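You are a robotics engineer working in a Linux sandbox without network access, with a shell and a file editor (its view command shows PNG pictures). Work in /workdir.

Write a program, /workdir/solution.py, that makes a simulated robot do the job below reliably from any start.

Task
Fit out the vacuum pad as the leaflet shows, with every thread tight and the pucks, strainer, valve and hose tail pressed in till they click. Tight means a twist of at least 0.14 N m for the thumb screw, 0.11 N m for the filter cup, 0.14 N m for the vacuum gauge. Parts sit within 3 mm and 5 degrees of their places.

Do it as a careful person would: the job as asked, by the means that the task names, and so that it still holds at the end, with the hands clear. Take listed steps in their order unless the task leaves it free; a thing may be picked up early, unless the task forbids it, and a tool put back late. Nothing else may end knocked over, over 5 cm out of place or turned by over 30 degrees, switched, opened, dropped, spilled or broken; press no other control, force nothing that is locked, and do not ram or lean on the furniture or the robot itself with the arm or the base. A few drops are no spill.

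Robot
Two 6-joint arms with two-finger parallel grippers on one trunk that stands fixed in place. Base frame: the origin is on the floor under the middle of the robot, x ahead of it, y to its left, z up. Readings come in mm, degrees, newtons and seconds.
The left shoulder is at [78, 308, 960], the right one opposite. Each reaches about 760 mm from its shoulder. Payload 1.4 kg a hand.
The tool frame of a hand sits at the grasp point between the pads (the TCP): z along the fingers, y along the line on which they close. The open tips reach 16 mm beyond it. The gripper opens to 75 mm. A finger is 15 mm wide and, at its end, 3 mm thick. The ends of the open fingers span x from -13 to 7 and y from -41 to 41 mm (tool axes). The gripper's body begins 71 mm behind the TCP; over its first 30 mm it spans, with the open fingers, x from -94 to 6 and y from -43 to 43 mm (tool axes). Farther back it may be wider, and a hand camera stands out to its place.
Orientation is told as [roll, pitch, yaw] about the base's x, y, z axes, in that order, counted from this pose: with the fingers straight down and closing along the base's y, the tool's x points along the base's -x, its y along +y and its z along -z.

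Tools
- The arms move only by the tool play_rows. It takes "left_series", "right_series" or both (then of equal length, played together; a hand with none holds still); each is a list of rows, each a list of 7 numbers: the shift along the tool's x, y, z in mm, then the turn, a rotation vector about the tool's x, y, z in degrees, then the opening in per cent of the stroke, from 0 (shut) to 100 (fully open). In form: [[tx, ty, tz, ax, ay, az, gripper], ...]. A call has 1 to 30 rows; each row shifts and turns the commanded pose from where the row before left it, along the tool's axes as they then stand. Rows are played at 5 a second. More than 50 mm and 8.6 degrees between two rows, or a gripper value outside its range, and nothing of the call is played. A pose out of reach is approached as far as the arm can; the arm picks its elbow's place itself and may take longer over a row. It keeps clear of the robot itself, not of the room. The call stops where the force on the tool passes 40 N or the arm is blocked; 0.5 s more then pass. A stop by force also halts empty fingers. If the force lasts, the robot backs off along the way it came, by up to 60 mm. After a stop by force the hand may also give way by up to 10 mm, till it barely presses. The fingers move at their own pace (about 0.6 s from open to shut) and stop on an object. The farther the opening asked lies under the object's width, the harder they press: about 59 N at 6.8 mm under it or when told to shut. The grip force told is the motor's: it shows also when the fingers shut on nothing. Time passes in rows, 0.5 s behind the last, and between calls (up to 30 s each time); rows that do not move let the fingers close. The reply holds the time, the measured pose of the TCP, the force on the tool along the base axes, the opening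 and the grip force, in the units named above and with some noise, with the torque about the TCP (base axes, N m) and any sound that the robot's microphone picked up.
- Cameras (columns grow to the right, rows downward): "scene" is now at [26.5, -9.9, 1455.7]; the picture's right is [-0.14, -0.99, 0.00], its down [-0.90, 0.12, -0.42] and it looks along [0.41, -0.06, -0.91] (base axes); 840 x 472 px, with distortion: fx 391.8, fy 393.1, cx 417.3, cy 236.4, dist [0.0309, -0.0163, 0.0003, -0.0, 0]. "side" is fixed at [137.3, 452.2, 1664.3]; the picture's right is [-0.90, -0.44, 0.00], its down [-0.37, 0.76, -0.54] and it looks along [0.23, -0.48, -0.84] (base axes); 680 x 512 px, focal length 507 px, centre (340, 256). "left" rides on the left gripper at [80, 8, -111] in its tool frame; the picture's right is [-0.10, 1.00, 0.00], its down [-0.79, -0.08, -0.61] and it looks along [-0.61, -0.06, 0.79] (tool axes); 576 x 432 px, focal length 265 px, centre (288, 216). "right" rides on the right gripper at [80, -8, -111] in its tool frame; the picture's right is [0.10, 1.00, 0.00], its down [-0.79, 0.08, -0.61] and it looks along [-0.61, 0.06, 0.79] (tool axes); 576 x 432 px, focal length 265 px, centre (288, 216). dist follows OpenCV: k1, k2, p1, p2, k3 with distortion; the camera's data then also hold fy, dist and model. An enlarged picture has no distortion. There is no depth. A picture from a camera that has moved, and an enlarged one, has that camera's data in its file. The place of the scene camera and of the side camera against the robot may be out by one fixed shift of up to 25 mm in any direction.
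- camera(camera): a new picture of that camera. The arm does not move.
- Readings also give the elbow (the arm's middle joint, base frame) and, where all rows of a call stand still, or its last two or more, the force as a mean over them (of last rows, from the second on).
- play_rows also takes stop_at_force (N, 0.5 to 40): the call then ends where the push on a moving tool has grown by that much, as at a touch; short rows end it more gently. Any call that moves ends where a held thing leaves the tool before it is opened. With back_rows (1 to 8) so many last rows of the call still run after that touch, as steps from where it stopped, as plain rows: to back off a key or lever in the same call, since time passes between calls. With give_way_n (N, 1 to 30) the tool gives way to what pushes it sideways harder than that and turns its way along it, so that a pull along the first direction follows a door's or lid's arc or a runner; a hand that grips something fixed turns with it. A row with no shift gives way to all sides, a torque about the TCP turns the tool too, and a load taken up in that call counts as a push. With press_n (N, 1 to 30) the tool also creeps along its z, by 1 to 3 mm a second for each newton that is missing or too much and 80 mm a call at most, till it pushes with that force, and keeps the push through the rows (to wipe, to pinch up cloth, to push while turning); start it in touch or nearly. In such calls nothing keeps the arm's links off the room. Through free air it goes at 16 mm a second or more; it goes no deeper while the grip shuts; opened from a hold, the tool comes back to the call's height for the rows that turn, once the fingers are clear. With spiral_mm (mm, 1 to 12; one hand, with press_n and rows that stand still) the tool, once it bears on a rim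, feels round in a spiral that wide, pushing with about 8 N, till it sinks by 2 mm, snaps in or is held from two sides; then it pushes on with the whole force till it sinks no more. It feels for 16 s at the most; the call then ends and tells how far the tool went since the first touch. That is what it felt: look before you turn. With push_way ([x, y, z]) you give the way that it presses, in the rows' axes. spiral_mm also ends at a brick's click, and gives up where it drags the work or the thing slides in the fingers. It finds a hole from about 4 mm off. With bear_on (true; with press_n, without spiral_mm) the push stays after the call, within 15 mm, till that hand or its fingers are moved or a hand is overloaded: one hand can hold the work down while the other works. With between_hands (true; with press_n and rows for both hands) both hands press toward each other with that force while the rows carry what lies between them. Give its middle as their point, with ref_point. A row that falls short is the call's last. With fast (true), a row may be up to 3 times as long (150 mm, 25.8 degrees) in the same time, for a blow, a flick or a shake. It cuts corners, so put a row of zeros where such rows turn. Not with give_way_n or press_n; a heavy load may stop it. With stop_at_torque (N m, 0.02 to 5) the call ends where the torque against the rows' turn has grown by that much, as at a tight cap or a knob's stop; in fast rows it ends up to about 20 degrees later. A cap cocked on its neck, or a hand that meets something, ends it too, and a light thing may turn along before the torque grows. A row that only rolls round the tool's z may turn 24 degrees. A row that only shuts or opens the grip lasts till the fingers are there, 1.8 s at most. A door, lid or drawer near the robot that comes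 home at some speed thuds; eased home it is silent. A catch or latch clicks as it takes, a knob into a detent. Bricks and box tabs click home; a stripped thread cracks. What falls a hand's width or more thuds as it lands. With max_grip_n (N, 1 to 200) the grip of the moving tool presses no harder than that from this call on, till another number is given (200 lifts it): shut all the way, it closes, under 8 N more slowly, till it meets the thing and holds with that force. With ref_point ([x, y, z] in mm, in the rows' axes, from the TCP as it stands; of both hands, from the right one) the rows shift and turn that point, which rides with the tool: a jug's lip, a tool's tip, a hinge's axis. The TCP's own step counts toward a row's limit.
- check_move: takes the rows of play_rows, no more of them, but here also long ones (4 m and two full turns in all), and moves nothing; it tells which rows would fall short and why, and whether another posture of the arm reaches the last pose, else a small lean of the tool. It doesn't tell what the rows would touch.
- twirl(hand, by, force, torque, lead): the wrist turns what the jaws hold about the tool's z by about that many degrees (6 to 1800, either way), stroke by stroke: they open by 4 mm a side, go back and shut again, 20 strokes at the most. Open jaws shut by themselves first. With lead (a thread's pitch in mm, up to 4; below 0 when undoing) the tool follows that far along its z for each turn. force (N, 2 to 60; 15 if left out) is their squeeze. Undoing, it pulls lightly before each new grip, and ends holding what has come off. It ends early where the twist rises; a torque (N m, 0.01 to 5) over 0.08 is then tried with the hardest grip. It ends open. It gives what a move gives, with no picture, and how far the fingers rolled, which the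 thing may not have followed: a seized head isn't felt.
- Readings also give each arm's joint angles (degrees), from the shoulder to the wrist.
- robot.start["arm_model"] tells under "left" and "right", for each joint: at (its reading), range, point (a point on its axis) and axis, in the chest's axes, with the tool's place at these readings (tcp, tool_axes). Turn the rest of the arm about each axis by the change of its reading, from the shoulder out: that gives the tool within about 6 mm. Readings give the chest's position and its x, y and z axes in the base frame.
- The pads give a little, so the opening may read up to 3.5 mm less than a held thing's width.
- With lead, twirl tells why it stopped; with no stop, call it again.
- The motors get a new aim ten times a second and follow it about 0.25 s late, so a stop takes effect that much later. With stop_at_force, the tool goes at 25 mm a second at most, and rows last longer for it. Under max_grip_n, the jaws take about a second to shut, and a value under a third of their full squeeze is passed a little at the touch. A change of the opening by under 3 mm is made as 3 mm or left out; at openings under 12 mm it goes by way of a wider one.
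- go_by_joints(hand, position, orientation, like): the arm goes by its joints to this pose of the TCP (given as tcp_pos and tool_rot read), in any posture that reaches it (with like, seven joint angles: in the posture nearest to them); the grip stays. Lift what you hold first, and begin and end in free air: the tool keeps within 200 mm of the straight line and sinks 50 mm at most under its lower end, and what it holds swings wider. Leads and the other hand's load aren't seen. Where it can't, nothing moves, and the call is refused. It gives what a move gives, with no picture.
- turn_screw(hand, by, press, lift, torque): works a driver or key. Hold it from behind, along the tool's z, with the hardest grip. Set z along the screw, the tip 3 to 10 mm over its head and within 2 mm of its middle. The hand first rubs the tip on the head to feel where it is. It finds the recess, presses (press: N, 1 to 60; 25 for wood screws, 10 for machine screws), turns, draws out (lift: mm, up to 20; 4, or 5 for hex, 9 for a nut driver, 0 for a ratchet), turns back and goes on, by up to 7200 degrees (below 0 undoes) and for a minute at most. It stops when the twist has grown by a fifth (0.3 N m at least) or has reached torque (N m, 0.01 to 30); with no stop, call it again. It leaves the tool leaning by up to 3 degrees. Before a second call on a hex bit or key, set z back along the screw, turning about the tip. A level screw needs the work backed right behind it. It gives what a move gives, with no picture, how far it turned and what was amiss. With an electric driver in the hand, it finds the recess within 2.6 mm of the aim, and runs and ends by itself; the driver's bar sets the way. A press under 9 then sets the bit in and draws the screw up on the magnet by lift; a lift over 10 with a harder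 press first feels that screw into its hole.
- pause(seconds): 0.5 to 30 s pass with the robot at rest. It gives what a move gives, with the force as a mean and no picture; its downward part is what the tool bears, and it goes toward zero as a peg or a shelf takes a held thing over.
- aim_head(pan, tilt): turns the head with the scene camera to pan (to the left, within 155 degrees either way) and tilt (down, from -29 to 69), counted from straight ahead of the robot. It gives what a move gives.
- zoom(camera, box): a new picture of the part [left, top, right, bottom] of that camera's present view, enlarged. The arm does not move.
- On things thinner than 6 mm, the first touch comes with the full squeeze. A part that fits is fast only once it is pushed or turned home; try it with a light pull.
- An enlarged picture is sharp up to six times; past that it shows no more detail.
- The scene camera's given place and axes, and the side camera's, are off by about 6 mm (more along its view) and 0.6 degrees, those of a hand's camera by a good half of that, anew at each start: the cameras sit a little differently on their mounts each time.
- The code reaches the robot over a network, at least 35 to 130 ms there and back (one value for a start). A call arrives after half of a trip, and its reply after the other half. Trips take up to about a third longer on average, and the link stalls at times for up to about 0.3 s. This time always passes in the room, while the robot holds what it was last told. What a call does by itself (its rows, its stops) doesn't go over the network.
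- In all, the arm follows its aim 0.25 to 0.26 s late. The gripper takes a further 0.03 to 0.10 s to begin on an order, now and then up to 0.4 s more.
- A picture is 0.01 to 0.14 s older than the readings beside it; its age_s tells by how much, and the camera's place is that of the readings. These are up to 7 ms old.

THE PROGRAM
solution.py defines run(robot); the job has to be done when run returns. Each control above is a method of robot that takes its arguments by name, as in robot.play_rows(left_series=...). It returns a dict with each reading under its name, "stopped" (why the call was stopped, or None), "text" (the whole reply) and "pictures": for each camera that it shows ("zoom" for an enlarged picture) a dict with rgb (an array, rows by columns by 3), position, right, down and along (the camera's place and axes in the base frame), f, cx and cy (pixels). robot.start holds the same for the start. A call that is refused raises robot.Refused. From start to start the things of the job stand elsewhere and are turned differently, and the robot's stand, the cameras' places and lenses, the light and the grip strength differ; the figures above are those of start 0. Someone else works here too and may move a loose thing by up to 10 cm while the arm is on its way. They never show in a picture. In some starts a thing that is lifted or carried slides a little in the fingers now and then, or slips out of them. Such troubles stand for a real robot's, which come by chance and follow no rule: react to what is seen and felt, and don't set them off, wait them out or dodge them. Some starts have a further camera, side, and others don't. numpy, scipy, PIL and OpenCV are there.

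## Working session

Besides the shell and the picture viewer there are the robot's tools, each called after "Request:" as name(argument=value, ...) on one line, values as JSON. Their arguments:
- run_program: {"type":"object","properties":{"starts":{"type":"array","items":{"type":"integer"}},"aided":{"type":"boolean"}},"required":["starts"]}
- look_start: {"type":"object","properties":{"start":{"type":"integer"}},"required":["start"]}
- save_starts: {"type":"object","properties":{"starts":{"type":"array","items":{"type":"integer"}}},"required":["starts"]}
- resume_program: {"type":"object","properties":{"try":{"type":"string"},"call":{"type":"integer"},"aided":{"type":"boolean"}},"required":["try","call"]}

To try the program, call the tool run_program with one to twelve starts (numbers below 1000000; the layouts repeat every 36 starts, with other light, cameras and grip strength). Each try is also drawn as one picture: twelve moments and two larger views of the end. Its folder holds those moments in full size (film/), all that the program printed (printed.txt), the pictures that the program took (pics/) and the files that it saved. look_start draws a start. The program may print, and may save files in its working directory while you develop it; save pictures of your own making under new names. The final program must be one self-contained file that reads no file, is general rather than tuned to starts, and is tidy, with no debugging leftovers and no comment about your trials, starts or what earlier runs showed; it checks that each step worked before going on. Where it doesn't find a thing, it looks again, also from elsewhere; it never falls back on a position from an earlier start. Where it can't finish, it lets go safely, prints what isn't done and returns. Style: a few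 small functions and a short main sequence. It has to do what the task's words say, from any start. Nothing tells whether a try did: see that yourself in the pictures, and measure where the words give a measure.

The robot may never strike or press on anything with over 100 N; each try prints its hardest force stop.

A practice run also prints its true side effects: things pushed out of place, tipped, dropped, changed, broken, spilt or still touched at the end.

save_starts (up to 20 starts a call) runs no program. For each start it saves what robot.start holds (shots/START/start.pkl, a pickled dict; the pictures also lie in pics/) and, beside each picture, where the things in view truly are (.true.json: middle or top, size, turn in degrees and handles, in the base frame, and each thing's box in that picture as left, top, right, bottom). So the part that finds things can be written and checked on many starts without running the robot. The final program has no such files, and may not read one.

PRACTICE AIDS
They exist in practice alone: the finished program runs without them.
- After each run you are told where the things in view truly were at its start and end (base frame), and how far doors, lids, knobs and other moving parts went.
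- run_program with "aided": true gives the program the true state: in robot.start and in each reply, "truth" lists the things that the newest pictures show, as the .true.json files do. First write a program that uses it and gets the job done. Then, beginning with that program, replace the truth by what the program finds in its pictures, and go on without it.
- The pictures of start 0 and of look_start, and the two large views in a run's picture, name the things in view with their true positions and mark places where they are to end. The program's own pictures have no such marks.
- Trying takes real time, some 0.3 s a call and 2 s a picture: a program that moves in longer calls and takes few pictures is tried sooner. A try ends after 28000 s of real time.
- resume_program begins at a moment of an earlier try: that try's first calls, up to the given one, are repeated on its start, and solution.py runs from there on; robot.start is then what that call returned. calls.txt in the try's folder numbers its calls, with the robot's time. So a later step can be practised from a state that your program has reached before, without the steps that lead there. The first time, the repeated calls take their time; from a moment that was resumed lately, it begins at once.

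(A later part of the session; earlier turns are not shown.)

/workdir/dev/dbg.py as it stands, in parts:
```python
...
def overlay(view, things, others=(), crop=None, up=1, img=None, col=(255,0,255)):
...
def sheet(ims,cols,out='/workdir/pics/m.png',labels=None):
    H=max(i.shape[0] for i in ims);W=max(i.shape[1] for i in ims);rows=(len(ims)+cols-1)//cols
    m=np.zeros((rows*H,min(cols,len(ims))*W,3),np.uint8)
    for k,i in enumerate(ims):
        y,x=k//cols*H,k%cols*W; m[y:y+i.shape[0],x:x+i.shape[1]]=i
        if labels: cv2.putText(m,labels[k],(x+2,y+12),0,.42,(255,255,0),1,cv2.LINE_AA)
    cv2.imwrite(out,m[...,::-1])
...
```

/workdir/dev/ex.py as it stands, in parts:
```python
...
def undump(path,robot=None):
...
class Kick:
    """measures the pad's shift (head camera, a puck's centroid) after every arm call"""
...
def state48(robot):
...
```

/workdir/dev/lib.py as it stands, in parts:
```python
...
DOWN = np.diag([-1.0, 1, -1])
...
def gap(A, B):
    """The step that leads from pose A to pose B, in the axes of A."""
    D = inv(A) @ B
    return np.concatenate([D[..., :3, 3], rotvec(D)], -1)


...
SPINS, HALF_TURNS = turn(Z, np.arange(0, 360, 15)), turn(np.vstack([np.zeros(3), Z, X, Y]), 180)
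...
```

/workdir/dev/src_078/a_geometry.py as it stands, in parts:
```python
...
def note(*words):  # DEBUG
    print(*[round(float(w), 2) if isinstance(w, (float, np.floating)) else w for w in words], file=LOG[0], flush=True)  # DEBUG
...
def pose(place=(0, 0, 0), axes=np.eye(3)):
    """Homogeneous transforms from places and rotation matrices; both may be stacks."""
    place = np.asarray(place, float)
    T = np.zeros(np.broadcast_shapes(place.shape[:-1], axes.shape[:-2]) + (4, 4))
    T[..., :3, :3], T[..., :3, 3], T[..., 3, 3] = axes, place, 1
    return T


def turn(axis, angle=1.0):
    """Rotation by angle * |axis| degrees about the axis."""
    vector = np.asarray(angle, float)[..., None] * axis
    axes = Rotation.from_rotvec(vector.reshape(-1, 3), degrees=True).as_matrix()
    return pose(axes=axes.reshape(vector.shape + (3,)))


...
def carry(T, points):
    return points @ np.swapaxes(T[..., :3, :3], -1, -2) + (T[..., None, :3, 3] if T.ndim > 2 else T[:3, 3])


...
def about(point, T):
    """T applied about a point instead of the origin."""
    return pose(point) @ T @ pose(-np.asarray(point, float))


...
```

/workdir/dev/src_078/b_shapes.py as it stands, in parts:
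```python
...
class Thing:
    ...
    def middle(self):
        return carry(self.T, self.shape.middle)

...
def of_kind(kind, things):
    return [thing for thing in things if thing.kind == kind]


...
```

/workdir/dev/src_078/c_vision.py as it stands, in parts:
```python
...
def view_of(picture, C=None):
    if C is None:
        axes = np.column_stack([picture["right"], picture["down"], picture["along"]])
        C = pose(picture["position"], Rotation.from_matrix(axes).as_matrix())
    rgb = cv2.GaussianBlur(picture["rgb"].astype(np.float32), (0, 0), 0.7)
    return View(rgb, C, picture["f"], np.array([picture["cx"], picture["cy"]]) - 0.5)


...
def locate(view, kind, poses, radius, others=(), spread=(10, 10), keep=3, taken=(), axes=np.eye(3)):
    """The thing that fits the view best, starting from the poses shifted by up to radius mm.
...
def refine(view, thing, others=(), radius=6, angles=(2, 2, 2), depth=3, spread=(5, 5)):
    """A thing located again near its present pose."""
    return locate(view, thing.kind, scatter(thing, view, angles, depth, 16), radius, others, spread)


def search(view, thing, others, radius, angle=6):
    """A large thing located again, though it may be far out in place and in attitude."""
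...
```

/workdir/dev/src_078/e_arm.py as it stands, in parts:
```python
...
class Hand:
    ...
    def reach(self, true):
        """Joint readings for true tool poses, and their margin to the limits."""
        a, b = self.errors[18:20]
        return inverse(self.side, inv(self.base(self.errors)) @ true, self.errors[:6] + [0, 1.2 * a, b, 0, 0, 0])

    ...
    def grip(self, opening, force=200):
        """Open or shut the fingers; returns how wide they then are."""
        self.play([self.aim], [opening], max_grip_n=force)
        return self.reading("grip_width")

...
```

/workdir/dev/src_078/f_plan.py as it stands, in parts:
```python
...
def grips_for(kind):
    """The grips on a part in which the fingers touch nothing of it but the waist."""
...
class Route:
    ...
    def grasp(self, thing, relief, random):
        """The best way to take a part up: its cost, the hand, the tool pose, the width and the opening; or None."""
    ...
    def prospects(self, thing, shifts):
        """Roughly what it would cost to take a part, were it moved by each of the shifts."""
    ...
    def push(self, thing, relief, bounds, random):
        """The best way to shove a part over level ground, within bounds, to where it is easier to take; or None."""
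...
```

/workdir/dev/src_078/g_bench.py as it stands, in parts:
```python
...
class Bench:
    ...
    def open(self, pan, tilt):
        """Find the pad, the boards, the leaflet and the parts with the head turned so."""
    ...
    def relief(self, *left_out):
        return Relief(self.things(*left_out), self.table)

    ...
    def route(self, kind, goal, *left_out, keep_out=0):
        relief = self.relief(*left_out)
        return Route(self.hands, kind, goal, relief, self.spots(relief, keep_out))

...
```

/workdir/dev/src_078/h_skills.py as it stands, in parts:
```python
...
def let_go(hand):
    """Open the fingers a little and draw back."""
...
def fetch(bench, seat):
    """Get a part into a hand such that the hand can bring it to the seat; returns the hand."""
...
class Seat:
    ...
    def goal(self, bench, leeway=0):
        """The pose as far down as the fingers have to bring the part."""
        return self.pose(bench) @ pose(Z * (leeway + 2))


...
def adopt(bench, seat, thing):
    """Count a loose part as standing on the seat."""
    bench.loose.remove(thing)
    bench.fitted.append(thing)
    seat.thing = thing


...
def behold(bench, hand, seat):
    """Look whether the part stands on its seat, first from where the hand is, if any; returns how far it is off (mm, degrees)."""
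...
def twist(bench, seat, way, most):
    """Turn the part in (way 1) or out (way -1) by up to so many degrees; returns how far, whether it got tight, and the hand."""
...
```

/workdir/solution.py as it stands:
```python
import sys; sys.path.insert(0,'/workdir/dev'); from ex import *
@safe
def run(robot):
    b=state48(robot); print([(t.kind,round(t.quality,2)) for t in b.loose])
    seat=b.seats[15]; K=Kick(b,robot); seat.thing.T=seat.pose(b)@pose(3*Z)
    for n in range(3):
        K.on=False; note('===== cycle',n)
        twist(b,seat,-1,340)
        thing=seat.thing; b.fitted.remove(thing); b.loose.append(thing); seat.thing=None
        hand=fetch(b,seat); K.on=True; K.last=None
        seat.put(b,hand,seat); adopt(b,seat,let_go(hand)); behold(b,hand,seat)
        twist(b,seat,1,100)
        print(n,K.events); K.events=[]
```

```bash
cd /workdir; grep -c hidden runs/083_start48/log.txt; awk '/===== cycle 0/,0' runs/083_start48/log.txt | grep -v "#\|settle\|work mani\|rest/free\|substance" | cut -c1-150 | head -150
```

```text
0
===== cycle 0
measure gauge 0.64 [-0.   0.5  3.2  0.6  0.2  0. ]
strokes right 19 -1 tilt 0.16
  stroke 2183.0 18 40.8 [ 0.3  0.1 -1.   0.1  0.1  0.5] 0.0 0
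  stroke 2196.5 18 41.0 [ 1.3 -0.2  1.8 -0.3  0.2  0.5] -0.03 0
 seen gauge 0.65 18.41 [ 1.5 -1.9 -0.3] 0.05
take gauge right 2.33 1.89 tilt 0.05 42.0 58.0
 seen gauge 0.68 18.64 [-0.3 -0.4  0.2] 0.4
 grip 41.0 [ 0.7 -0.1 -1.  -0.2 -0.1  0. ]
 lifted 10.29 [0.4, 0.1, -2.0]
 held 0.69 [ 0.1  0.1  2.1 -0.1 -0.1 -0. ]
arrive gauge 0.45 tilt 0.17
 held 0.65 [-0.1  0.1  0.1  0.1  0.1 -0. ]
  dry [-0.2 -0.7 11.1 -0.1  0.2 -0.1]
 held 0.67 [-0.1  0.1 -0.   0.1  0.1 -0. ]
  peck [0. 0.] [-0.7  0.1 -4.7] -0.5
  sank [-0.5 -0.1  2.7 -0.1  0.2 -0.1] 3.5
   stir [ 0.2 -0.5  0.6] 4.6
   stir [ 0.8 -1.9  1. ] 1.9
   stir [ 0.9 -2.1  0.8] 3.5
   stir [ 0.9 -2.2  0.9] 2.9
   stir [ 0.8 -1.9  0.9] 4.0
   stir [ 0.4 -0.   1.1] 2.7
  down [-0.1 -0.1  2.5 -0.1  0.   0.3] 2.7
measure gauge 0.63 [-0.1  0.6  3.9  0.4  0.3  0. ]
measure gauge 0.64 [ 0.5 -0.4  3.6 -0.6 -0.1 -0. ]
strokes right 19 1 tilt 0.36
  stroke 2272.6 18 41.0 [-0.4 -0.   0.1  0.1 -0.2 -0.4] 0.07 0
===== cycle 1
measure gauge 0.64 [ 0.2  0.6  3.3  0.5  0.3 -0. ]
strokes right 19 -1 tilt 0.44
  stroke 2294.4 18 40.8 [-0.1 -0.7 -1.2 -0.1 -0.1  0.4] -0.01 0
  stroke 2307.9 18 41.0 [ 0.4 -0.5  1.2 -0.3  0.2  0.5] -0.01 0
 seen gauge 0.67 18.04 [ 1.1 -1.  -0.5] 0.04
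take gauge right 2.43 1.94 tilt 0.04 42.0 58.0
 seen gauge 0.68 18.63 [-0.2 -1.   0.3] 0.32
 grip 40.6 [ 0.3 -0.2 -0.7 -0.2  0.   0. ]
 lifted 9.52 [-0.7, 0.5, -1.5]
 held 0.69 [-0.2  0.5  0.8  0.1  0.   0. ]
arrive gauge 0.49 tilt 0.44
 held 0.65 [-0.   0.1  0.2  0.   0.   0. ]
  dry [ 0.  -0.6 13.4  0.   0.   0. ]
 held 0.66 [ 0.  -0.  -0.3  0.1  0.1 -0. ]
KICK 0.08 -0.22 2342.0 ['peck_in', 'dip']  [0.7, 0.3, 2.4]
  peck [0. 0.] [ 0.2 -0.1 -5.6] 2.4
  sank [ 0.4 -0.   3.1 -0.1  0.2  0. ] 4.2
   stir [-0.  -0.5  0.4] 3.5
   stir [ 0.2 -1.9  1. ] 3.1
   stir [ 0.4 -2.1  0.6] 1.8
   stir [ 0.8 -1.8  0.6] 2.9
   stir [ 0.7 -1.6  1. ] 2.8
   stir [-0.2  0.1  0.8] 3.8
  down [ 0.1 -0.3  1.7 -0.2  0.3  0.2] 3.8
measure gauge 0.63 [-0.1  0.6  4.   0.5  0.6  0. ]
measure gauge 0.62 [ 0.5 -0.3  3.4 -0.7  0.1 -0. ]
strokes right 19 1 tilt 0.45
  stroke 2386.2 18 41.0 [-1.1  0.2  0.2 -0.1 -0.3 -0.5] 0.04 0
===== cycle 2
measure gauge 0.63 [ 0.2  0.6  3.3  0.6  0.3 -0. ]
strokes right 19 -1 tilt 0.5
  stroke 2408.4 18 40.8 [ 0.6 -0.7 -0.4 -0.4  0.1  0.9] -0.08 0
  stroke 2421.7 18 41.0 [ 0.2 -0.5  1.6 -0.3  0.1  0.5] -0.04 0
 seen gauge 0.62 18.59 [ 1.  -1.2 -0. ] 0.03
take gauge right 2.5 2.0 tilt 0.03 42.0 58.0
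 seen gauge 0.66 18.65 [ 0.1 -0.7  0.1] 0.37
 grip 40.7 [0.5 1.  0.1 0.  0.1 0. ]
 lifted 10.51 [1.1, -0.2, -1.6]
 held 0.68 [ 0.1  0.1  1.  -0.1 -0.1 -0. ]
arrive gauge 0.5 tilt 0.5
 held 0.66 [-0.   0.   0.3 -0.1 -0.1 -0. ]
  dry [-0.8 -0.8 11.6 -0.2  0.2 -0. ]
 held 0.66 [ 0.  -0.  -0.4  0.2  0.2  0. ]
  peck [0. 0.] [ 0.2  0.3 -5.6] 2.5
  sank [ 0.2  0.2  3.  -0.1  0.1 -0. ] 5.6
   stir [ 0.5 -0.9  0.7] 4.7
   stir [ 0.5 -1.3  0.6] 4.0
   stir [ 0.7 -1.5  1. ] 2.4
   stir [ 0.7 -1.7  1. ] 2.0
   stir [ 0.5 -1.5  0.7] 2.3
   stir [-0.1  0.3  1.1] 5.0
  down [0.  0.1 2.8 0.2 0.2 0.1] 5.0
measure gauge 0.63 [-0.2  0.6  4.2  0.5  0.6 -0. ]
measure gauge 0.64 [ 0.5 -0.4  3.4 -0.6  0.1 -0. ]
strokes right 19 1 tilt 0.47
  stroke 2497.3 18 41.0 [-0.1  0.2 -0.1  0.1 -0.2 -0.6] 0.06 0
```

```bash
cd /workdir; cat > dev/gm.py <<'E'
import sys,json; sys.path.insert(0,'/workdir/dev')
from ex import *
def load(d,k):
    j=json.load(open(f'runs/{d}/pics/{k}_zoom.json')); j['rgb']=cv2.imread(f'runs/{d}/pics/{k}_zoom.png')[...,::-1].copy()
    v=view_of(j); v.white=np.full(3,np.percentile(v.rgb,97)); return v
ims=[]
for d,M,ks in (('078_start49',pose([348,-151,760])@turn(Z,5)@pose([0,1.5,0]),(1519,1533,1536,1624)),('078_start48',pose([380,-101,760]),(1443,1498,1516,1519))):
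    for k in ks:
        v=load(d,k); m=Thing('manifold',M); cup=lambda m:[Thing('cup',m.T@pose([-28,0,24])),Thing('gauge',m.T@pose([22,0,30]))]
        m=search(v,m,cup(m),40,4); m=refine(v,m,cup(m),4)
        S=m.T@pose([22,0,26.2]); hs=np.arange(0,13,2) if k not in (1519,1443,1498) or (d,k)==('078_start48',1519) else np.arange(8,28,3)
        g=locate(v,'gauge',S@pose(np.outer(hs,Z)),3,(),(2,2,4,5,5,1))
        print(d,k,round(m.quality,2),round(g.quality,2),gap(S,g.T))
        ims.append(cv2.resize(overlay(v,[m,g]),(533,400)))
sheet(ims,3)
E
OMP_NUM_THREADS=1 python3 dev/gm.py
```

```text
078_start49 1519 0.36 0.64 [ 0.9 -5.4 13.4  1.9 -1.  -0.2]
078_start49 1533 0.5 0.62 [ 0.1  0.2  3.4 -0.1  0.5 -0. ]
078_start49 1536 0.61 0.64 [ 0.3 -0.4  3.6 -0.2 -0.   0. ]
078_start49 1624 0.59 0.61 [ 0.1 -0.5  0.9 -0.   0.2 -0. ]
078_start48 1443 0.45 0.25 [ 2.1 -1.3  8.9 -0.8 -0.4 -0. ]
078_start48 1498 0.45 0.26 [-4.7 -0.7 17.3  0.4 -0.1  0. ]
078_start48 1516 0.45 0.27 [ 0.5  0.  -1.   0.9  1.3  0. ]
078_start48 1519 0.62 0.65 [ 0.4 -0.2  3.2 -0.4  0.1 -0. ]
```

View /workdir/pics/m.png

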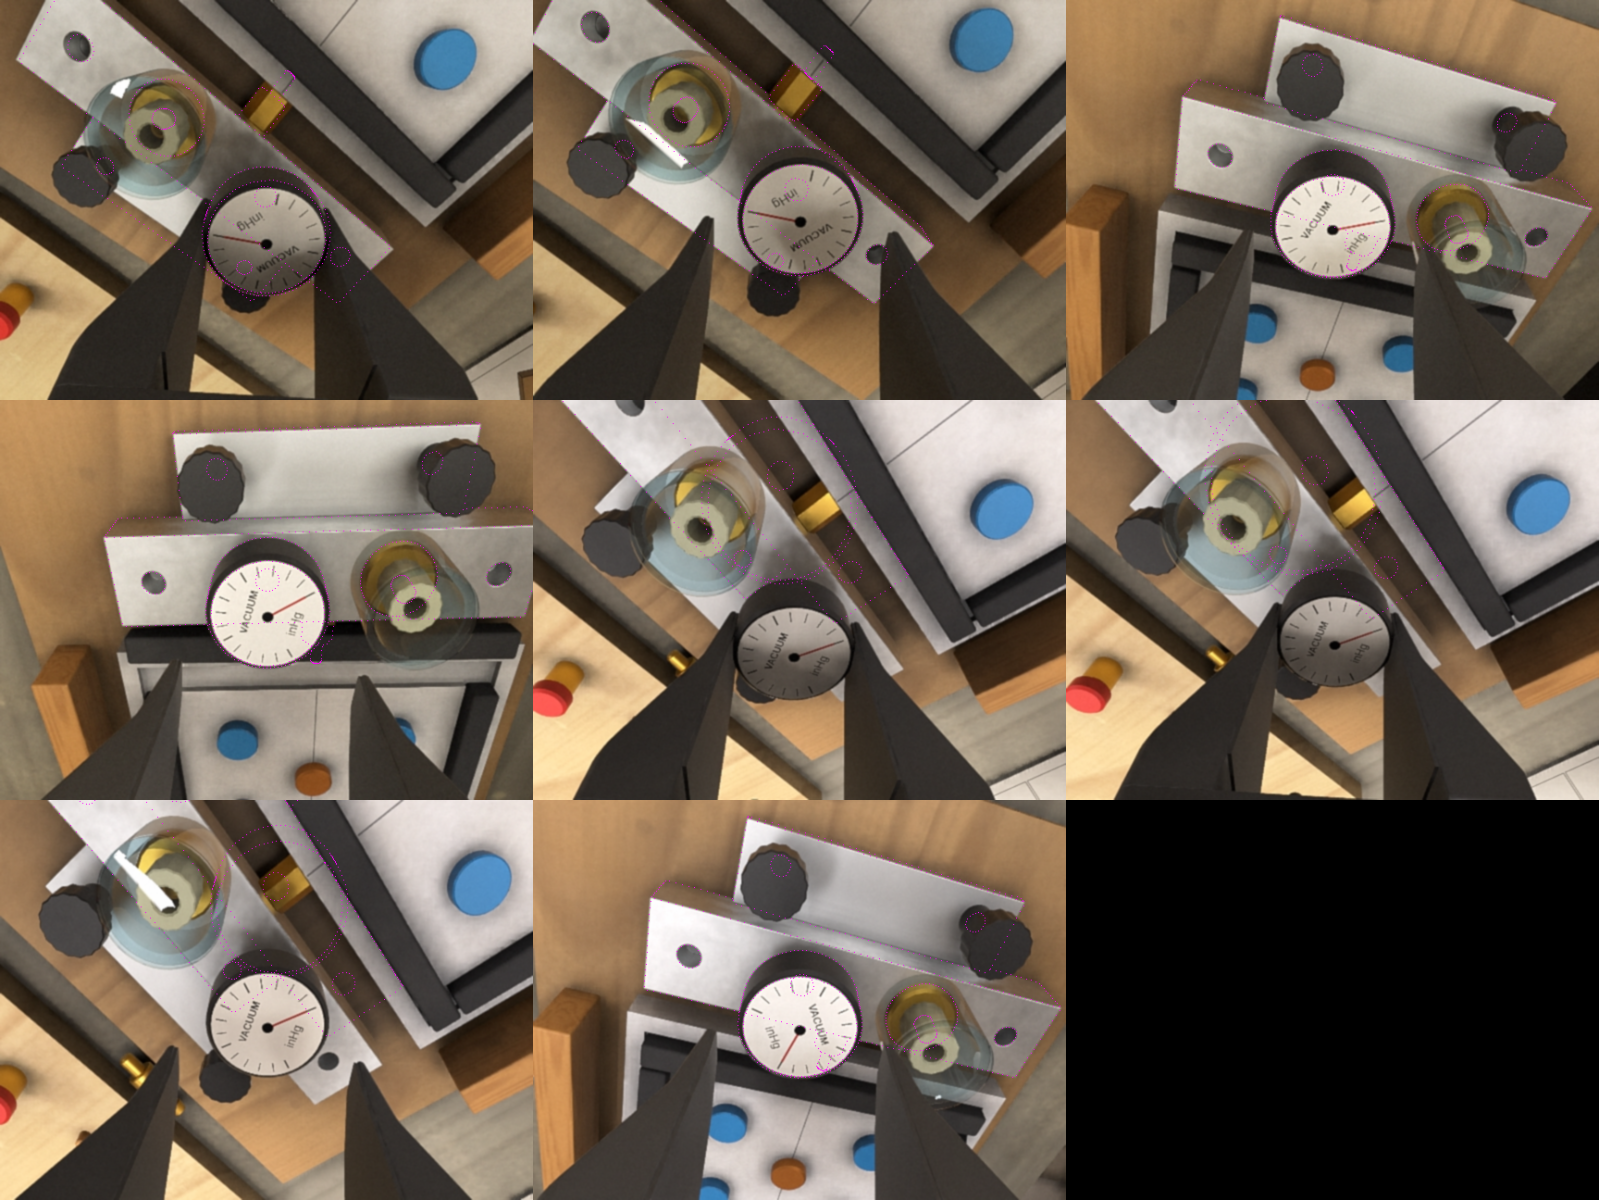

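```bash
cd /workdir; cat > solution.py <<'E'
import sys; sys.path.insert(0,'/workdir/dev'); from ex import *
@safe
def run(robot):
    b=state48(robot)
    seat=b.seats[15]; K=Kick(b,robot); seat.thing.T=seat.pose(b)@pose(3*Z)
    held,rng=b.sight_held,lib.turning_range
    for n,(force,off) in enumerate(((200,3*Y),(8,3*X))):
        K.on=False; note('===== cycle',n)
        twist(b,seat,-1,340)
        thing=seat.thing; b.fitted.remove(thing); b.loose.append(thing); seat.thing=None
        hand=fetch(b,seat)
        axis=hand.hold[1,:3]; true=hand.hold
        hand.hold=hand.hold@about(-11*Z,turn(axis,8)); b.sight_held=lambda *a:None
        hand.grip(0,force); K.on=True; K.last=None
        seat.put(b,hand,seat); note('closing',hand.pose()[:3,1]); adopt(b,seat,let_go(hand)); b.sight_held=held; behold(b,hand,seat)
        def shifted(bench,seat):
            h,t=rng(bench,seat); return h,pose(off)@t
        lib.turning_range=shifted
        twist(b,seat,1,100); lib.turning_range=rng
        print(n,K.events); K.events=[]
    twist(b,seat,1,3000); print(K.events)
E
```

```text
(no output)
```

Request:
resume_program(try="078_start48", call=1467, aided=true)

```text
start 48: the program ran to its end; ended at 2361 s after 467 calls; force stops 0; side effects: none; picture: runs/084_start48/film.png
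truly, at the start (base frame, mm): vacuum pad middle [430.0, -40.0, 758.0], turned -90.0 degrees; long seal strip middle [460.0, 330.0, 764.0], turned -90.0 degrees; long seal strip middle [460.0, 286.0, 764.0], turned -90.0 degrees; short seal strip middle [302.0, 142.0, 764.0], turned 66.0 degrees; short seal strip middle [460.0, 198.0, 764.0], turned -90.0 degrees; wooden fence middle [460.0, 150.0, 770.0], turned 0.0 degrees; manifold block middle [530.0, -406.0, 778.0], turned -140.0 degrees; filter cartridge middle [418.0, -240.0, 770.0], turned -90.0 degrees; thumb screw middle [320.0, -350.0, 767.0], turned -90.0 degrees; thumb screw middle [337.0, -447.0, 748.0], turned -36.0 degrees; bronze strainer middle [320.0, -295.0, 758.0], turned -90.0 degrees; support puck middle [286.0, 405.0, 748.0], turned -176.0 degrees; support puck middle [320.0, 265.0, 757.0], turned -90.0 degrees; support puck middle [320.0, 215.0, 757.0], turned -90.0 degrees; support puck middle [424.0, 366.0, 748.0], turned -61.0 degrees; filter cup middle [472.0, -240.0, 778.0], turned -90.0 degrees
truly, at the end (base frame, mm): vacuum pad middle [394.0, -40.0, 758.0], turned -90.0 degrees; long seal strip middle [380.0, -52.0, 779.0], turned -90.0 degrees; long seal strip middle [381.0, 117.0, 746.0], turned 53.0 degrees; short seal strip middle [303.0, 10.0, 782.0], turned 4.0 degrees; short seal strip middle [455.0, 8.0, 779.0], turned 180.0 degrees; wooden fence middle [494.0, 7.0, 772.0], turned -91.0 degrees; manifold block middle [379.0, -102.0, 780.0], turned -90.0 degrees; filter cartridge middle [352.0, -101.0, 802.0], turned 134.0 degrees; thumb screw middle [420.0, -138.0, 775.0], turned 142.0 degrees; thumb screw middle [340.0, -137.0, 775.0], turned 88.0 degrees; bronze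 strainer middle [380.0, 8.0, 777.0], turned -150.0 degrees; support puck middle [418.0, 34.0, 777.0], turned -177.0 degrees; support puck middle [342.0, -19.0, 777.0], turned -45.0 degrees; support puck middle [342.0, 35.0, 777.0], turned 0.0 degrees; support puck middle [418.0, -19.0, 777.0], turned -91.0 degrees; filter cup middle [351.0, -101.0, 804.0], turned -152.0 degrees
0 []
1 []
ERR Trouble('stopped in row 1 (right hand): the held thing left the tool; the commanded pose is now the measured one') [(21, 'run'), (2113, 'twist'), (2090, 'stroke'), (998, 'follow'), (979, 'play')]
cpu 31
```

```bash
cd /workdir; awk '/===== cycle 0/,0' runs/084_start48/log.txt | grep -v "#\|settle\|work mani\|rest/free\|substance\|seen g\|take g" | cut -c1-170 | head -150
```

```text
===== cycle 0
measure gauge 0.59 [-0.1  0.5  3.2  0.5  0.2 -0. ]
strokes right 19 -1 tilt 0.13
  stroke 1988.2 18 40.8 [-0.7 -0.5 -1.1  0.   0.1  0.4] -0.03 0
  stroke 2001.2 18 41.0 [0.6 0.2 1.2 0.  0.1 0.3] -0.03 0
 grip 41.0 [ 0.6 -0.4  0.  -0.2 -0.1 -0. ]
 lifted 8.6 [-0.3, 0.5, -0.9]
 held 0.63 [-0.1  0.4  1.  -0.  -0.  -0. ]
arrive gauge 0.6 tilt 8.18
  dry [-0.7 -1.5 12.  -0.1  0.2 -0.2]
  peck [0. 0.] [-0.4  0.3 -2.6] 2.8
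  peck [-0.4  0.4] [1.3 1.4 0.3] 5.7
  peck [ 0.1 -0.8] [ 0.3 -0.7 -2.9] 4.8
  peck [0.6 0.8] [1.6 1.3 0.3] 5.4
  peck [-1.1 -0.2] [-0.1 -0.2 -2.4] 4.0
  peck [ 1.  -0.7] [3.1 0.6 0.6] 5.2
  peck [-0.3  1.3] [-0.3  0.3 -2.6] 4.0
  peck [-0.7 -1.3] [ 0.3 -0.7 -2.6] 4.0
arrive gauge 0.6 tilt 8.2
  dry [-1.7 -0.1 11.8 -0.  -0.1  0.1]
  peck [0. 0.] [0.8 1.6 0.6] 4.6
  peck [-0.7  0.3] [ 0.2  0.1 -2.5] 4.0
  peck [ 0.5 -1. ] [1.7 0.2 0.2] 5.8
  peck [0.4 1.3] [2.1 2.2 0.7] 5.8
  peck [-1.4 -0.8] [-3.  -2.4  1.1] 5.2
  peck [ 1.7 -0.4] [3.  0.5 0.7] 5.4
  peck [-1.1  1.6] [-2.8 -0.6  1.1] 5.5
  peck [-0.3 -2.1] [ 0.5 -1.6 -2.5] 3.8
  sank [ 0.6 -1.7  6.2  0.  -0.2  0.1] 4.4
   stir [-0.2  0.1  0.6] 3.1
   stir [ 0.2 -0.5  0.8] 2.7
   stir [ 0.6 -1.   0.9] 2.7
   stir [ 0.7 -1.2  1.1] 3.2
   stir [ 0.3 -0.5  1. ] 2.5
   stir [-0.6  1.3  1. ] 3.0
   jog [ 1.  -1.7  6.2  0.   0.5 -0. ]
   jog [-0.4  0.3  6.2  0.   0.1  0.1]
   jog [ 0.7 -2.2  6.   0.3  0.2  0.1]
   jog [ 0.6 -0.8  6.3  0.   0.4 -0.2]
   jog [-0.3 -0.5  6.5  0.3 -0.1 -0.1]
   jog [ 1.1 -1.8  6.1  0.2  0.1  0.3]
   jog [ 0.2 -0.2  6.2  0.1  0.2 -0.3]
   jog [ 0.2 -1.6  6.2  0.3  0.  -0. ]
  down [ 0.2 -1.6  6.2  0.3  0.  -0. ] 5.2
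closing [-0.3  0.9  0. ]
measure gauge 0.61 [-0.7 -0.3  4.3  0.3  0.3 -0. ]
measure gauge 0.59 [ 0.5 -0.4  3.7 -0.2 -0.1 -0. ]
strokes right 19 1 tilt 0.2
  stroke 2147.8 18 40.8 [-5.4 -0.   1.   0.2 -0.8 -0.1] 0.04 0
===== cycle 1
measure gauge 0.61 [-0.   0.5  3.3  0.8  0.4 -0. ]
strokes right 19 -1 tilt 0.26
  stroke 2169.7 18 40.6 [ 0.7 -0.4 -0.1 -0.1  0.1  0.7] -0.01 0
  stroke 2183.0 18 40.8 [ 1.4 -0.4  1.6 -0.2  0.2  0.3] -0.03 0
 grip 40.6 [ 0.6  0.3  0.1 -0.  -0.1 -0.1]
 lifted 9.77 [-0.6, -0.1, -1.7]
 held 0.66 [-1.1  1.4  0.8  0.   0.  -0. ]
arrive gauge 0.6 tilt 8.34
  dry [-1.1 -0.2 11.8 -0.2  0.3  0. ]
  peck [0. 0.] [-0.3  0.7 -2.8] 2.4
  sank [ 0.5  0.   3.7 -0.2 -0.   0.1] 5.2
   stir [-0.3  0.1  0.6] 3.7
   stir [ 0.2 -0.7  0.9] 3.6
   stir [ 0.4 -1.   0.7] 3.1
   stir [ 0.4 -1.4  0.8] 2.7
   stir [ 0.2 -1.   0.9] 2.2
   stir [-0.2  0.1  1.1] 2.6
  down [ 0.1  0.4  3.2 -0.1  0.1  0.2] 2.6
closing [-0.2  1.  -0. ]
measure gauge 0.6 [-0.5 -0.3  4.4 -0.   0.9  0. ]
measure gauge 0.61 [ 0.5 -0.3  3.4 -0.4  0.1  0. ]
strokes right 19 1 tilt 0.36
  stroke 2258.8 18 40.7 [-0.  -2.4  0.4  0.3  0.1 -0.5] 0.03 0
measure gauge 0.59 [ 0.4 -0.4  3.2 -0.3 -0.1  0. ]
strokes right 19 1 tilt 0.33
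  stroke 2285.6 18 40.6 [-1.6 -0.2  0.2  0.1 -0.2 -0.5] 0.03 0
  stroke 2300.6 18 40.6 [-1.3  0.1  2.1  0.4 -0.2 -0.5] 0.04 0
  stroke 2315.5 18 40.6 [-0.4 -0.3  1.7  0.  -0.2 -0.5] 0.03 0
  stroke 2330.8 18 40.6 [-1.2 -0.2  1.4  0.2 -0.2 -0.5] 0.01 0
  stroke 2345.8 18 40.7 [-0.5 -0.1  2.1 -0.  -0.2 -1.3] 0.2 0
  stroke 2352.8 2 41.1 [-1.1 -0.4  1.   0.2 -0.  -2.9] 0.38 1
STOPPED play_rows 2361.0 stopped in row 1 (right hand): the held thing left the tool; the commanded pose is now the measured one
SHORT [] 1 ['run', 'run', 'twist', 'stroke', 'follow']
ERR Trouble('stopped in row 1 (right hand): the held thing left the tool; the commanded pose is now the measured one') [(21, 'run'), (2113, 'twist'), (2090, 'stroke'), (9
```

```bash
cd /workdir; sed -n '/^class Relief/,/^def \|^class [^R]/p' src/b_shapes.py; sed -n 40,55p src/h_skills.py; sed -n 108,191p src/d_survey.py; sed -n '/^FINGER\b/,/^class Relief/p' src/b_shapes.py | head -40
```

```text
class Relief:
    """The height of the things over every square millimetre, also grown sideways by some margins."""

    CORNER, SIZE, MARGINS = np.array([0, -800]), np.array([1000, 1600]), (0, 1, 2, 4, 7)

    def __init__(self, things, table):
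        self.table, height = table, np.full(self.SIZE, table, np.float32)
        height[:165] = 905  # the robot's stand
        self.holes = np.vstack([carry(thing.T, thing.shape.holes) for thing in things])
        self.midline = np.mean([thing.T[1, 3] for thing in things if "board" in thing.kind])
        for thing in things:
            for (_, corners), planes in zip(thing.shape.pieces, thing.shape.planes):
                corners = carry(thing.T, corners)[:, :2] - self.CORNER
                (x0, y0), (x1, y1) = np.clip([corners.min(0), corners.max(0) + 1], 0, self.SIZE).astype(int)
                planes = planes @ inv(thing.T)
                cells = np.mgrid[x0:x1, y0:y1].transpose(1, 2, 0) + self.CORNER
                rising = planes[:, 2] > -1e-3
                levels = -(cells @ planes[:, :2].T + planes[:, 3]) / np.where(rising, planes[:, 2].clip(1e-3), planes[:, 2])
                top, bottom = levels[..., rising].min(-1), levels[..., ~rising].max(-1)
                if thing.kind == "pad":
                    x, y, z = np.moveaxis(carry(inv(thing.T), np.dstack([cells, top])), -1, 0)
                    top -= 5 * (z > -1) * (abs(np.maximum(abs(x) - 75, abs(y) - 60)) < 6.6)  # the groove
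                height[x0:x1, y0:y1] = np.maximum(height[x0:x1, y0:y1], np.where(top > bottom, top, 0))
        discs = [cv2.getStructuringElement(cv2.MORPH_ELLIPSE, (2 * r + 1,) * 2) for r in self.MARGINS]
        self.heights = np.stack([cv2.dilate(height, disc) for disc in discs], -1)
        self.floor = cv2.erode(height, discs[2])

    def cells(self, points):
        return tuple(np.moveaxis(np.clip(np.rint(points[..., :2]).astype(int) - self.CORNER, 0, self.SIZE - 1), -1, 0))

    def under(self, points):
        return self.heights[self.cells(points)]

    def depth(self, points):
        """How deep points lie in the things, not counting those that just graze a side."""
        return self.floor[self.cells(points)] - points[..., 2]

    def rest(self, thing):
        """The pose in which a thing comes to rest when it is let down from about its present one."""
        T, points = thing.T, thing.shape.points[::2]
        if T[2, 2] > 0.9 and points[:, 2].min() < -8:
            near_hole = norm(carry(T, points)[:, None, :2] - self.holes[:, :2], axis=2).min(1) < 9
            points = points[(points[:, 2] > -0.1) | ~near_hole]
        for reach in 4, 2, 0.7, 0.3:
            tilts = np.mgrid[-3:4, -3:4, :1].reshape(3, -1).T * reach
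            poses = about(carry(T, thing.shape.middle), turn(tilts)) @ T
            lifts = self.depth(carry(poses, points)).max(1)
            best = (lifts + 0.04 * norm(tilts, axis=1)).argmin()
            T = pose(lifts[best] * Z) @ poses[best]
        return T

    def sink(self, poses, points, eye):
        """The poses, each moved along the eye's line of sight to the lowest place that is free for its points."""
        placed = carry(poses, points)
        rays = placed.mean(1) - eye
        heights = self.table + np.array([0, 6, 12, 18, 20, 28, 37, 50])[:, None] - placed[..., 2].min(1)
        shifts = rays * (heights / rays[:, 2])[..., None]
        buried = (self.depth(placed + shifts[:, :, None]) > 1.5).mean(-1)
        return pose(shifts[np.maximum(buried, 0.06).argmin(0), np.arange(len(poses))]) @ poses

    def bears(self, poses, points):
        """Whether, in each pose, the points rest on something on all sides of their middle."""
        placed = carry(poses, points)
        touching = placed[..., 2] < self.under(placed)[..., 3] + 4
        spans = (placed - placed.mean(1, keepdims=True)) @ turn(Z, np.arange(0, 360, 30))[:, :3, 0].T
        return ((spans > -8) & touching[..., None]).any(1).all(1)

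    def room(self, poses, points):
        """For each pose, how many of the margins a hand's points keep; 0 is a collision.

        Behind the fingers the points lie far apart, so there they need the widest margin."""
        kept = []
        for chunk in np.array_split(poses, len(poses) // 300 + 1):
            placed = carry(chunk, points)
            clear = (placed[..., 2:] > self.under(placed)) & (abs(placed[..., 1:2] - self.midline) < 600)  # a wall may stand beyond
            kept.append((clear.all(1) & clear[:, points[:, 2] < -35, -1:].all(1)).sum(1))
        return np.concatenate(kept)


def plan_grasp(bench, thing, route):
    """A grasp on a part; one that lies too awkwardly for that is shoved elsewhere instead."""
    grasp = route.grasp(thing, bench.relief(thing), bench.random)
    if grasp and grasp.effort + 5 * bench.misses < 15:
        return grasp
    push = route.push(thing, bench.relief(), bench.bounds, bench.random)
    note("awkward", grasp and grasp.effort, push and push.cost, route.prospects(thing, np.zeros((1, 3))))  # DEBUG
    if push and not (grasp and push.cost > grasp.effort + 5 * bench.misses):
        shove(bench, thing, push)
        bench.misses = 0
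        raise Trouble(f"the {thing.kind} had to be shoved")
    if not grasp:
        bench.doubted += [Thing(thing.kind, thing.T)] * (bench.failures > 1)
        raise Trouble(f"there is no way to take the {thing.kind}")
    return grasp



def resting_poses(kind, point, relief, eye, heading=None):
    """The poses in which a part may rest on the relief if the eye sees its middle at the point."""
    shape = SHAPES[kind]
    poses = relief.sink(pose(point) @ attitudes(kind, heading) @ pose(-shape.middle), shape.skin, eye)
    if "strip" in kind:
        borne = relief.bears(poses, shape.skin)
        poses = poses[borne] if borne.any() else poses
    if shape.corners[:, 2].min() > -8:
        return poses
    in_holder = relief.sink(poses[:1], shape.skin[shape.skin[:, 2] >= 0], eye)
    if kind == "fence":
        return np.vstack([poses, relief.sink(poses[::3], shape.skin[shape.skin[:, 2] >= 0], eye)])
    return np.vstack([in_holder, poses[1:]]) if norm(relief.holes - in_holder[0, :3, 3], axis=1).min() < 4 else poses


RESTING = (4, 4, 0.8, 0.6, 0.6, 10)  # how far a part may be from a pose in which it rests


def substance(view, thing, maps, hidden=()):
    """A factor on a match's quality, under 1 where too little within its outline shows the part's clues, as with a shadow."""
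    part, within = PARTS[thing.kind], cover(view, [thing], 0) & ~cover(view, hidden, 1)
    share = sum(maps[clue][within].sum() for clue in part.clues) / max(within.sum(), 1)
    return min(1, 0.3 + 0.7 * share / part.share)


def convincing(seen, leniency):
    """Whether a match in a close view is good enough; a thin bezel never matches well, and a shadow may look like a strip."""
    least = {"gauge": 0.45, "long strip": 0.68, "short strip": 0.68}.get(seen.kind, 0.56)
    return seen.quality > least - leniency and seen.shown > 1.5 * seen.shape.radius


def credit(thing, doubted):
    """A match's quality, less for each time that such a part was sought there in vain."""
    places = [carry(other.T, other.shape.skin) for other in of_kind(thing.kind, doubted)]
    return thing.quality * 0.85 ** sum(norm(points - thing.middle(), axis=1).min() < 12 for points in places)


def recognise(view, thing, others, relief):
    """How a part lies, by a close view; it is taken to rest on the relief unless the view clearly says otherwise."""
    kind, shape, heading = thing.kind, thing.shape, None
    if shape.radius > 40:
        free = search(view, thing, others, 20, 10)
        heading = np.degrees(np.arctan2(free.T[1, 0], free.T[0, 0]))
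    else:
        poses = np.vstack([pose(thing.middle()) @ attitudes(kind, leaning=True) @ pose(-shape.middle), thing.T[None]])
        poses = (pose(np.outer([-6, 6], unit(thing.middle() - view.eye)))[:, None] @ poses).reshape(-1, 4, 4)
        free = refine(view, locate(view, kind, poses, 20, others, keep=6), others, 3, 8, 8, (8, 6))
    plain = locate(view, kind, resting_poses(kind, free.middle(), relief, view.eye, heading), shape.radius / 5, others, RESTING, 5)
    if shape.radius < 40:
        guesses = [plain, locate(view, kind, pose(free.middle()) @ attitudes(kind) @ pose(-shape.middle), 3, others, (4, 4, 4, 1, 1, 8))]
    else:
        guesses = [refine(view, thing, others, 4, (0, 0, 1), 0, RESTING)] * ("strip" in kind)
    for resting in [free] if shape.radius < 40 else [free, plain, thing]:
        for radius in 12, 4:
            resting = refine(view, Thing(kind, relief.rest(resting)), others, radius, (0, 0, 2), 1.5, RESTING)
        guesses.append(resting)
    resting = max(guesses, key=lambda seen: seen.quality + 0.04 * (seen is plain))
    note(" rest/free", resting.quality, free.quality, angle_between(free.T[:3, 2], Z), free.middle() - resting.middle())  # DEBUG
    buried = relief.depth(carry(free.T, shape.skin[shape.skin[:, 2] > -7])).max()
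    return resting if resting.quality > free.quality - 0.09 - max(buried - 2, 0) / 40 else free


def find_part(view, kind, maps, ground, relief, taken, doubted):
    """The best candidate for a part where the maps show its clues, or None; the relief is that of the ground."""
    shape, best = SHAPES[kind], None
    clue = sum(maps[name] for name in PARTS[kind].clues) * ~cover(view, taken, 2)
    size = PARTS[kind].patch * view.scale(view.on_level(view.size / 2, relief.table))
    for _ in range(8):
        pixel = next(peaks(clue, size, 0.08), None)
        if pixel is None or best and best.quality > PARTS[kind].sure:
            break
        point = view.on_level(pixel, relief.table + 20)
        if shape.radius > 40:
            anchor, radius = (np.array([-28, 0, 30]), 16) if kind == "manifold" else (shape.middle, 0.8 * shape.radius)
            point = locate(view, kind, pose(point) @ attitudes(kind) @ pose(-anchor), radius, keep=5, taken=taken).middle()
        thing = locate(view, kind, resting_poses(kind, point, relief, view.eye), 14, ground, (3, 4), 4, taken)
        thing.quality = credit(thing, doubted) * substance(view, thing, maps)
        best = thing if best is None or thing.quality > best.quality else best
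        clue = cv2.circle(clue * ~cover(view, [thing], 3), pixel.astype(int).tolist(), int(size), 0, -1)
    return best


FINGER = [(16, -6, 3), (-12, -32, 7), (-42, -60, 17), (-58, -103, 22), (-71, -103, 22)]  # z, back edge, thickness


def finger_pieces(way, swell):
    rings = [box("dark", (back - swell, 6 + swell), (-way * swell / 2, way * (thick + swell)), (z,))[1] for z, back, thick in FINGER]
    return [("dark", np.vstack(pair)) for pair in zip(rings, rings[1:])]


FINGERS = {way: Shape(finger_pieces(way, 1.2), spacing=20) for way in (1, -1)}
PALM = [box("dark", (-102, 8), (-45, 45), (-121, -65)), box("dark", (-81, -7), (-38, 38), (-206, -109)),
        box("dark", (0, 105), (-27, 27), (-148, -100))]
FINGER_SKIN = np.vstack([skin(corners + [0, 0, extra], spacing)
                         for (_, corners), spacing, extra in zip(finger_pieces(1, 0), (6, 14, 18, 24), (0.7, 2, 5, 5))])
PALM_SKIN = np.vstack([skin(corners, spacing) for (_, corners), spacing in zip(PALM, (20, 36, 20))])


def hand_skin(*widths):
    """Points on a hand with its fingers at these widths, in the tool's frame."""
    return np.vstack([PALM_SKIN] + [(FINGER_SKIN + width / 2 * Y) * [1, way, 1] for width in widths for way in (1, -1)])


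class Relief:
```

```bash
cd /workdir; cat > dev/gp.py <<'E'
import sys; sys.path.insert(0,'/workdir/dev')
from ex import *
b=undump('/workdir/dev/ck/r48.pkl')
for t in b.loose+b.boards: print(t.kind,carry(inv(b.pad.T),t.middle()),gap(b.pad.T,t.T)[3:])
s=of_kind('long strip',b.loose)[0]; seat=b.seats[8]
t0=time.time(); r=b.route(s.kind,seat.goal(b),s); g=r.grasp(s,b.relief(s),b.random); print(g and (g.cost,g.effort),time.time()-t0)
p=r.push(s,b.relief(),b.bounds,b.random); print(p and (p.cost,p.hand.name,p.shift,carry(inv(b.pad.T),p.tool[:3,3]),p.tool[:3,2]),time.time()-t0)
sh=np.outer(np.arange(-140,141,20),X); print(r.prospects(s,sh))
E
OMP_NUM_THREADS=1 python3 dev/gp.py
```

```text
valve [ -11.7 -246.1   -5.8] [0.5 0.2 0.5]
long strip [ -0.3 109.2 -31.1] [-0.8  0.8  0.1]
short strip [-29.7  93.5 -18.2] [-21.2   1.3 176.5]
hose tail [  41.8 -200.9  -29.8] [ 0.9 90.1 -0.8]
left board [ 48.5 232.5 -28.1] [-0.   0.   0.2]
right board [  50.8 -327.5  -22.5] [ 0.  -0.1  0.3]
None 0.24550271034240723
(np.float64(44.23221714728604), 'right', array([20.,  0.,  0.]), array([-92.7, 106.8, -17.8]), array([-0.2,  0.1, -1. ])) 0.37515902519226074
[59.4 61.3 63.4 61.  57.  53.  48.9 44.6 40.3 44.1 48.5 53.  57.5 62.1 66.7]
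```

```bash
cd /workdir; cat > dev/gp.py <<'E'
import sys; sys.path.insert(0,'/workdir/dev')
from ex import *
b=undump('/workdir/dev/ck/r48.pkl')
s=of_kind('long strip',b.loose)[0]; seat=b.seats[8]
r=b.route(s.kind,seat.goal(b),s); print(s.middle(),b.bounds,b.table)
for d in ([0,-4,0],[0,-6,0],[0,-8,0],[0,-10,0],[0,-12,0],[-40,0,0],[-60,0,0],[-80,0,0],[-100,0,0],[-120,0,0],[140,0,0],[160,0,0],[180,0,0],[220,0,0]):
    t=Thing(s.kind,pose(d)@s.T); g=r.grasp(t,b.relief(s),b.random); print(d,g and (round(g.cost,1),round(g.effort,1),g.hand.name,g.opening,g.tool[:3,3],g.tool[:3,2]),r.prospects(s,np.array([d])))
print(len(grips_for('long strip').T)); 
T=pose([240,105,765])@SPINS@pose(axes=DOWN)
for h in b.hands: print(h.reach(T)[1])
E
OMP_NUM_THREADS=1 python3 dev/gp.py
```

```text
[360.6 117.8 746.2] [[ 249.2 -559.3  641.2]
 [ 709.2  480.7  839.2]] 740.2695957240934
[0, -4, 0] None [44.1]
[0, -6, 0] (np.float64(18.1), np.float64(17.5), 'left', np.int64(19), array([406.7, 111.5, 761. ]), array([-0.,  0., -1.])) [43.8]
[0, -8, 0] (np.float64(17.3), np.float64(16.6), 'left', np.int64(19), array([407.6, 109.5, 760.8]), array([ 0.2, -0. , -1. ])) [43.6]
[0, -10, 0] None [43.3]
[0, -12, 0] None [43.]
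[-40, 0, 0] None [53.]
[-60, 0, 0] None [57.]
[-80, 0, 0] None [61.]
[-100, 0, 0] (np.float64(14.5), np.float64(13.2), 'right', np.int64(19), array([262.9, 117.8, 761.5]), array([-0.2,  0. , -1. ])) [63.4]
[-120, 0, 0] (np.float64(33.3), np.float64(20.2), 'right', np.int64(28), array([263.9, 117.6, 758.7]), array([-0.2,  0. , -1. ])) [61.3]
[140, 0, 0] None [66.7]
[160, 0, 0] (np.float64(12.0), np.float64(8.5), 'left', np.int64(28), array([566.3, 117.5, 760.9]), array([ 0.5, -0. , -0.9])) [71.3]
[180, 0, 0] (np.float64(8.4), np.float64(6.7), 'left', np.int64(28), array([561.2, 117.7, 760.7]), array([ 0.3, -0. , -0.9])) [76.]
[220, 0, 0] (np.float64(9.1), np.float64(5.6), 'left', np.int64(28), array([577.5, 117.8, 761.6]), array([ 0.5, -0. , -0.9])) [85.4]
1320
[ 50.5  48.3  45.7  38.1  23.2   7.5  -8.8 -25.7 -43.2 -63.  -45.2 -27.7 -10.8   5.4  21.   35.9  45.9  48.5  50.6  52.3  53.3  53.6  53.3  52.2]
[ 26.1  21.6  18.2  15.9  14.9  15.3  17.   19.9  24.   28.9  34.4  22.3   7.   -8.8 -24.9 -41.3 -57.9 -49.5 -33.1 -16.8  -0.9  14.6  29.8  31.3]
```

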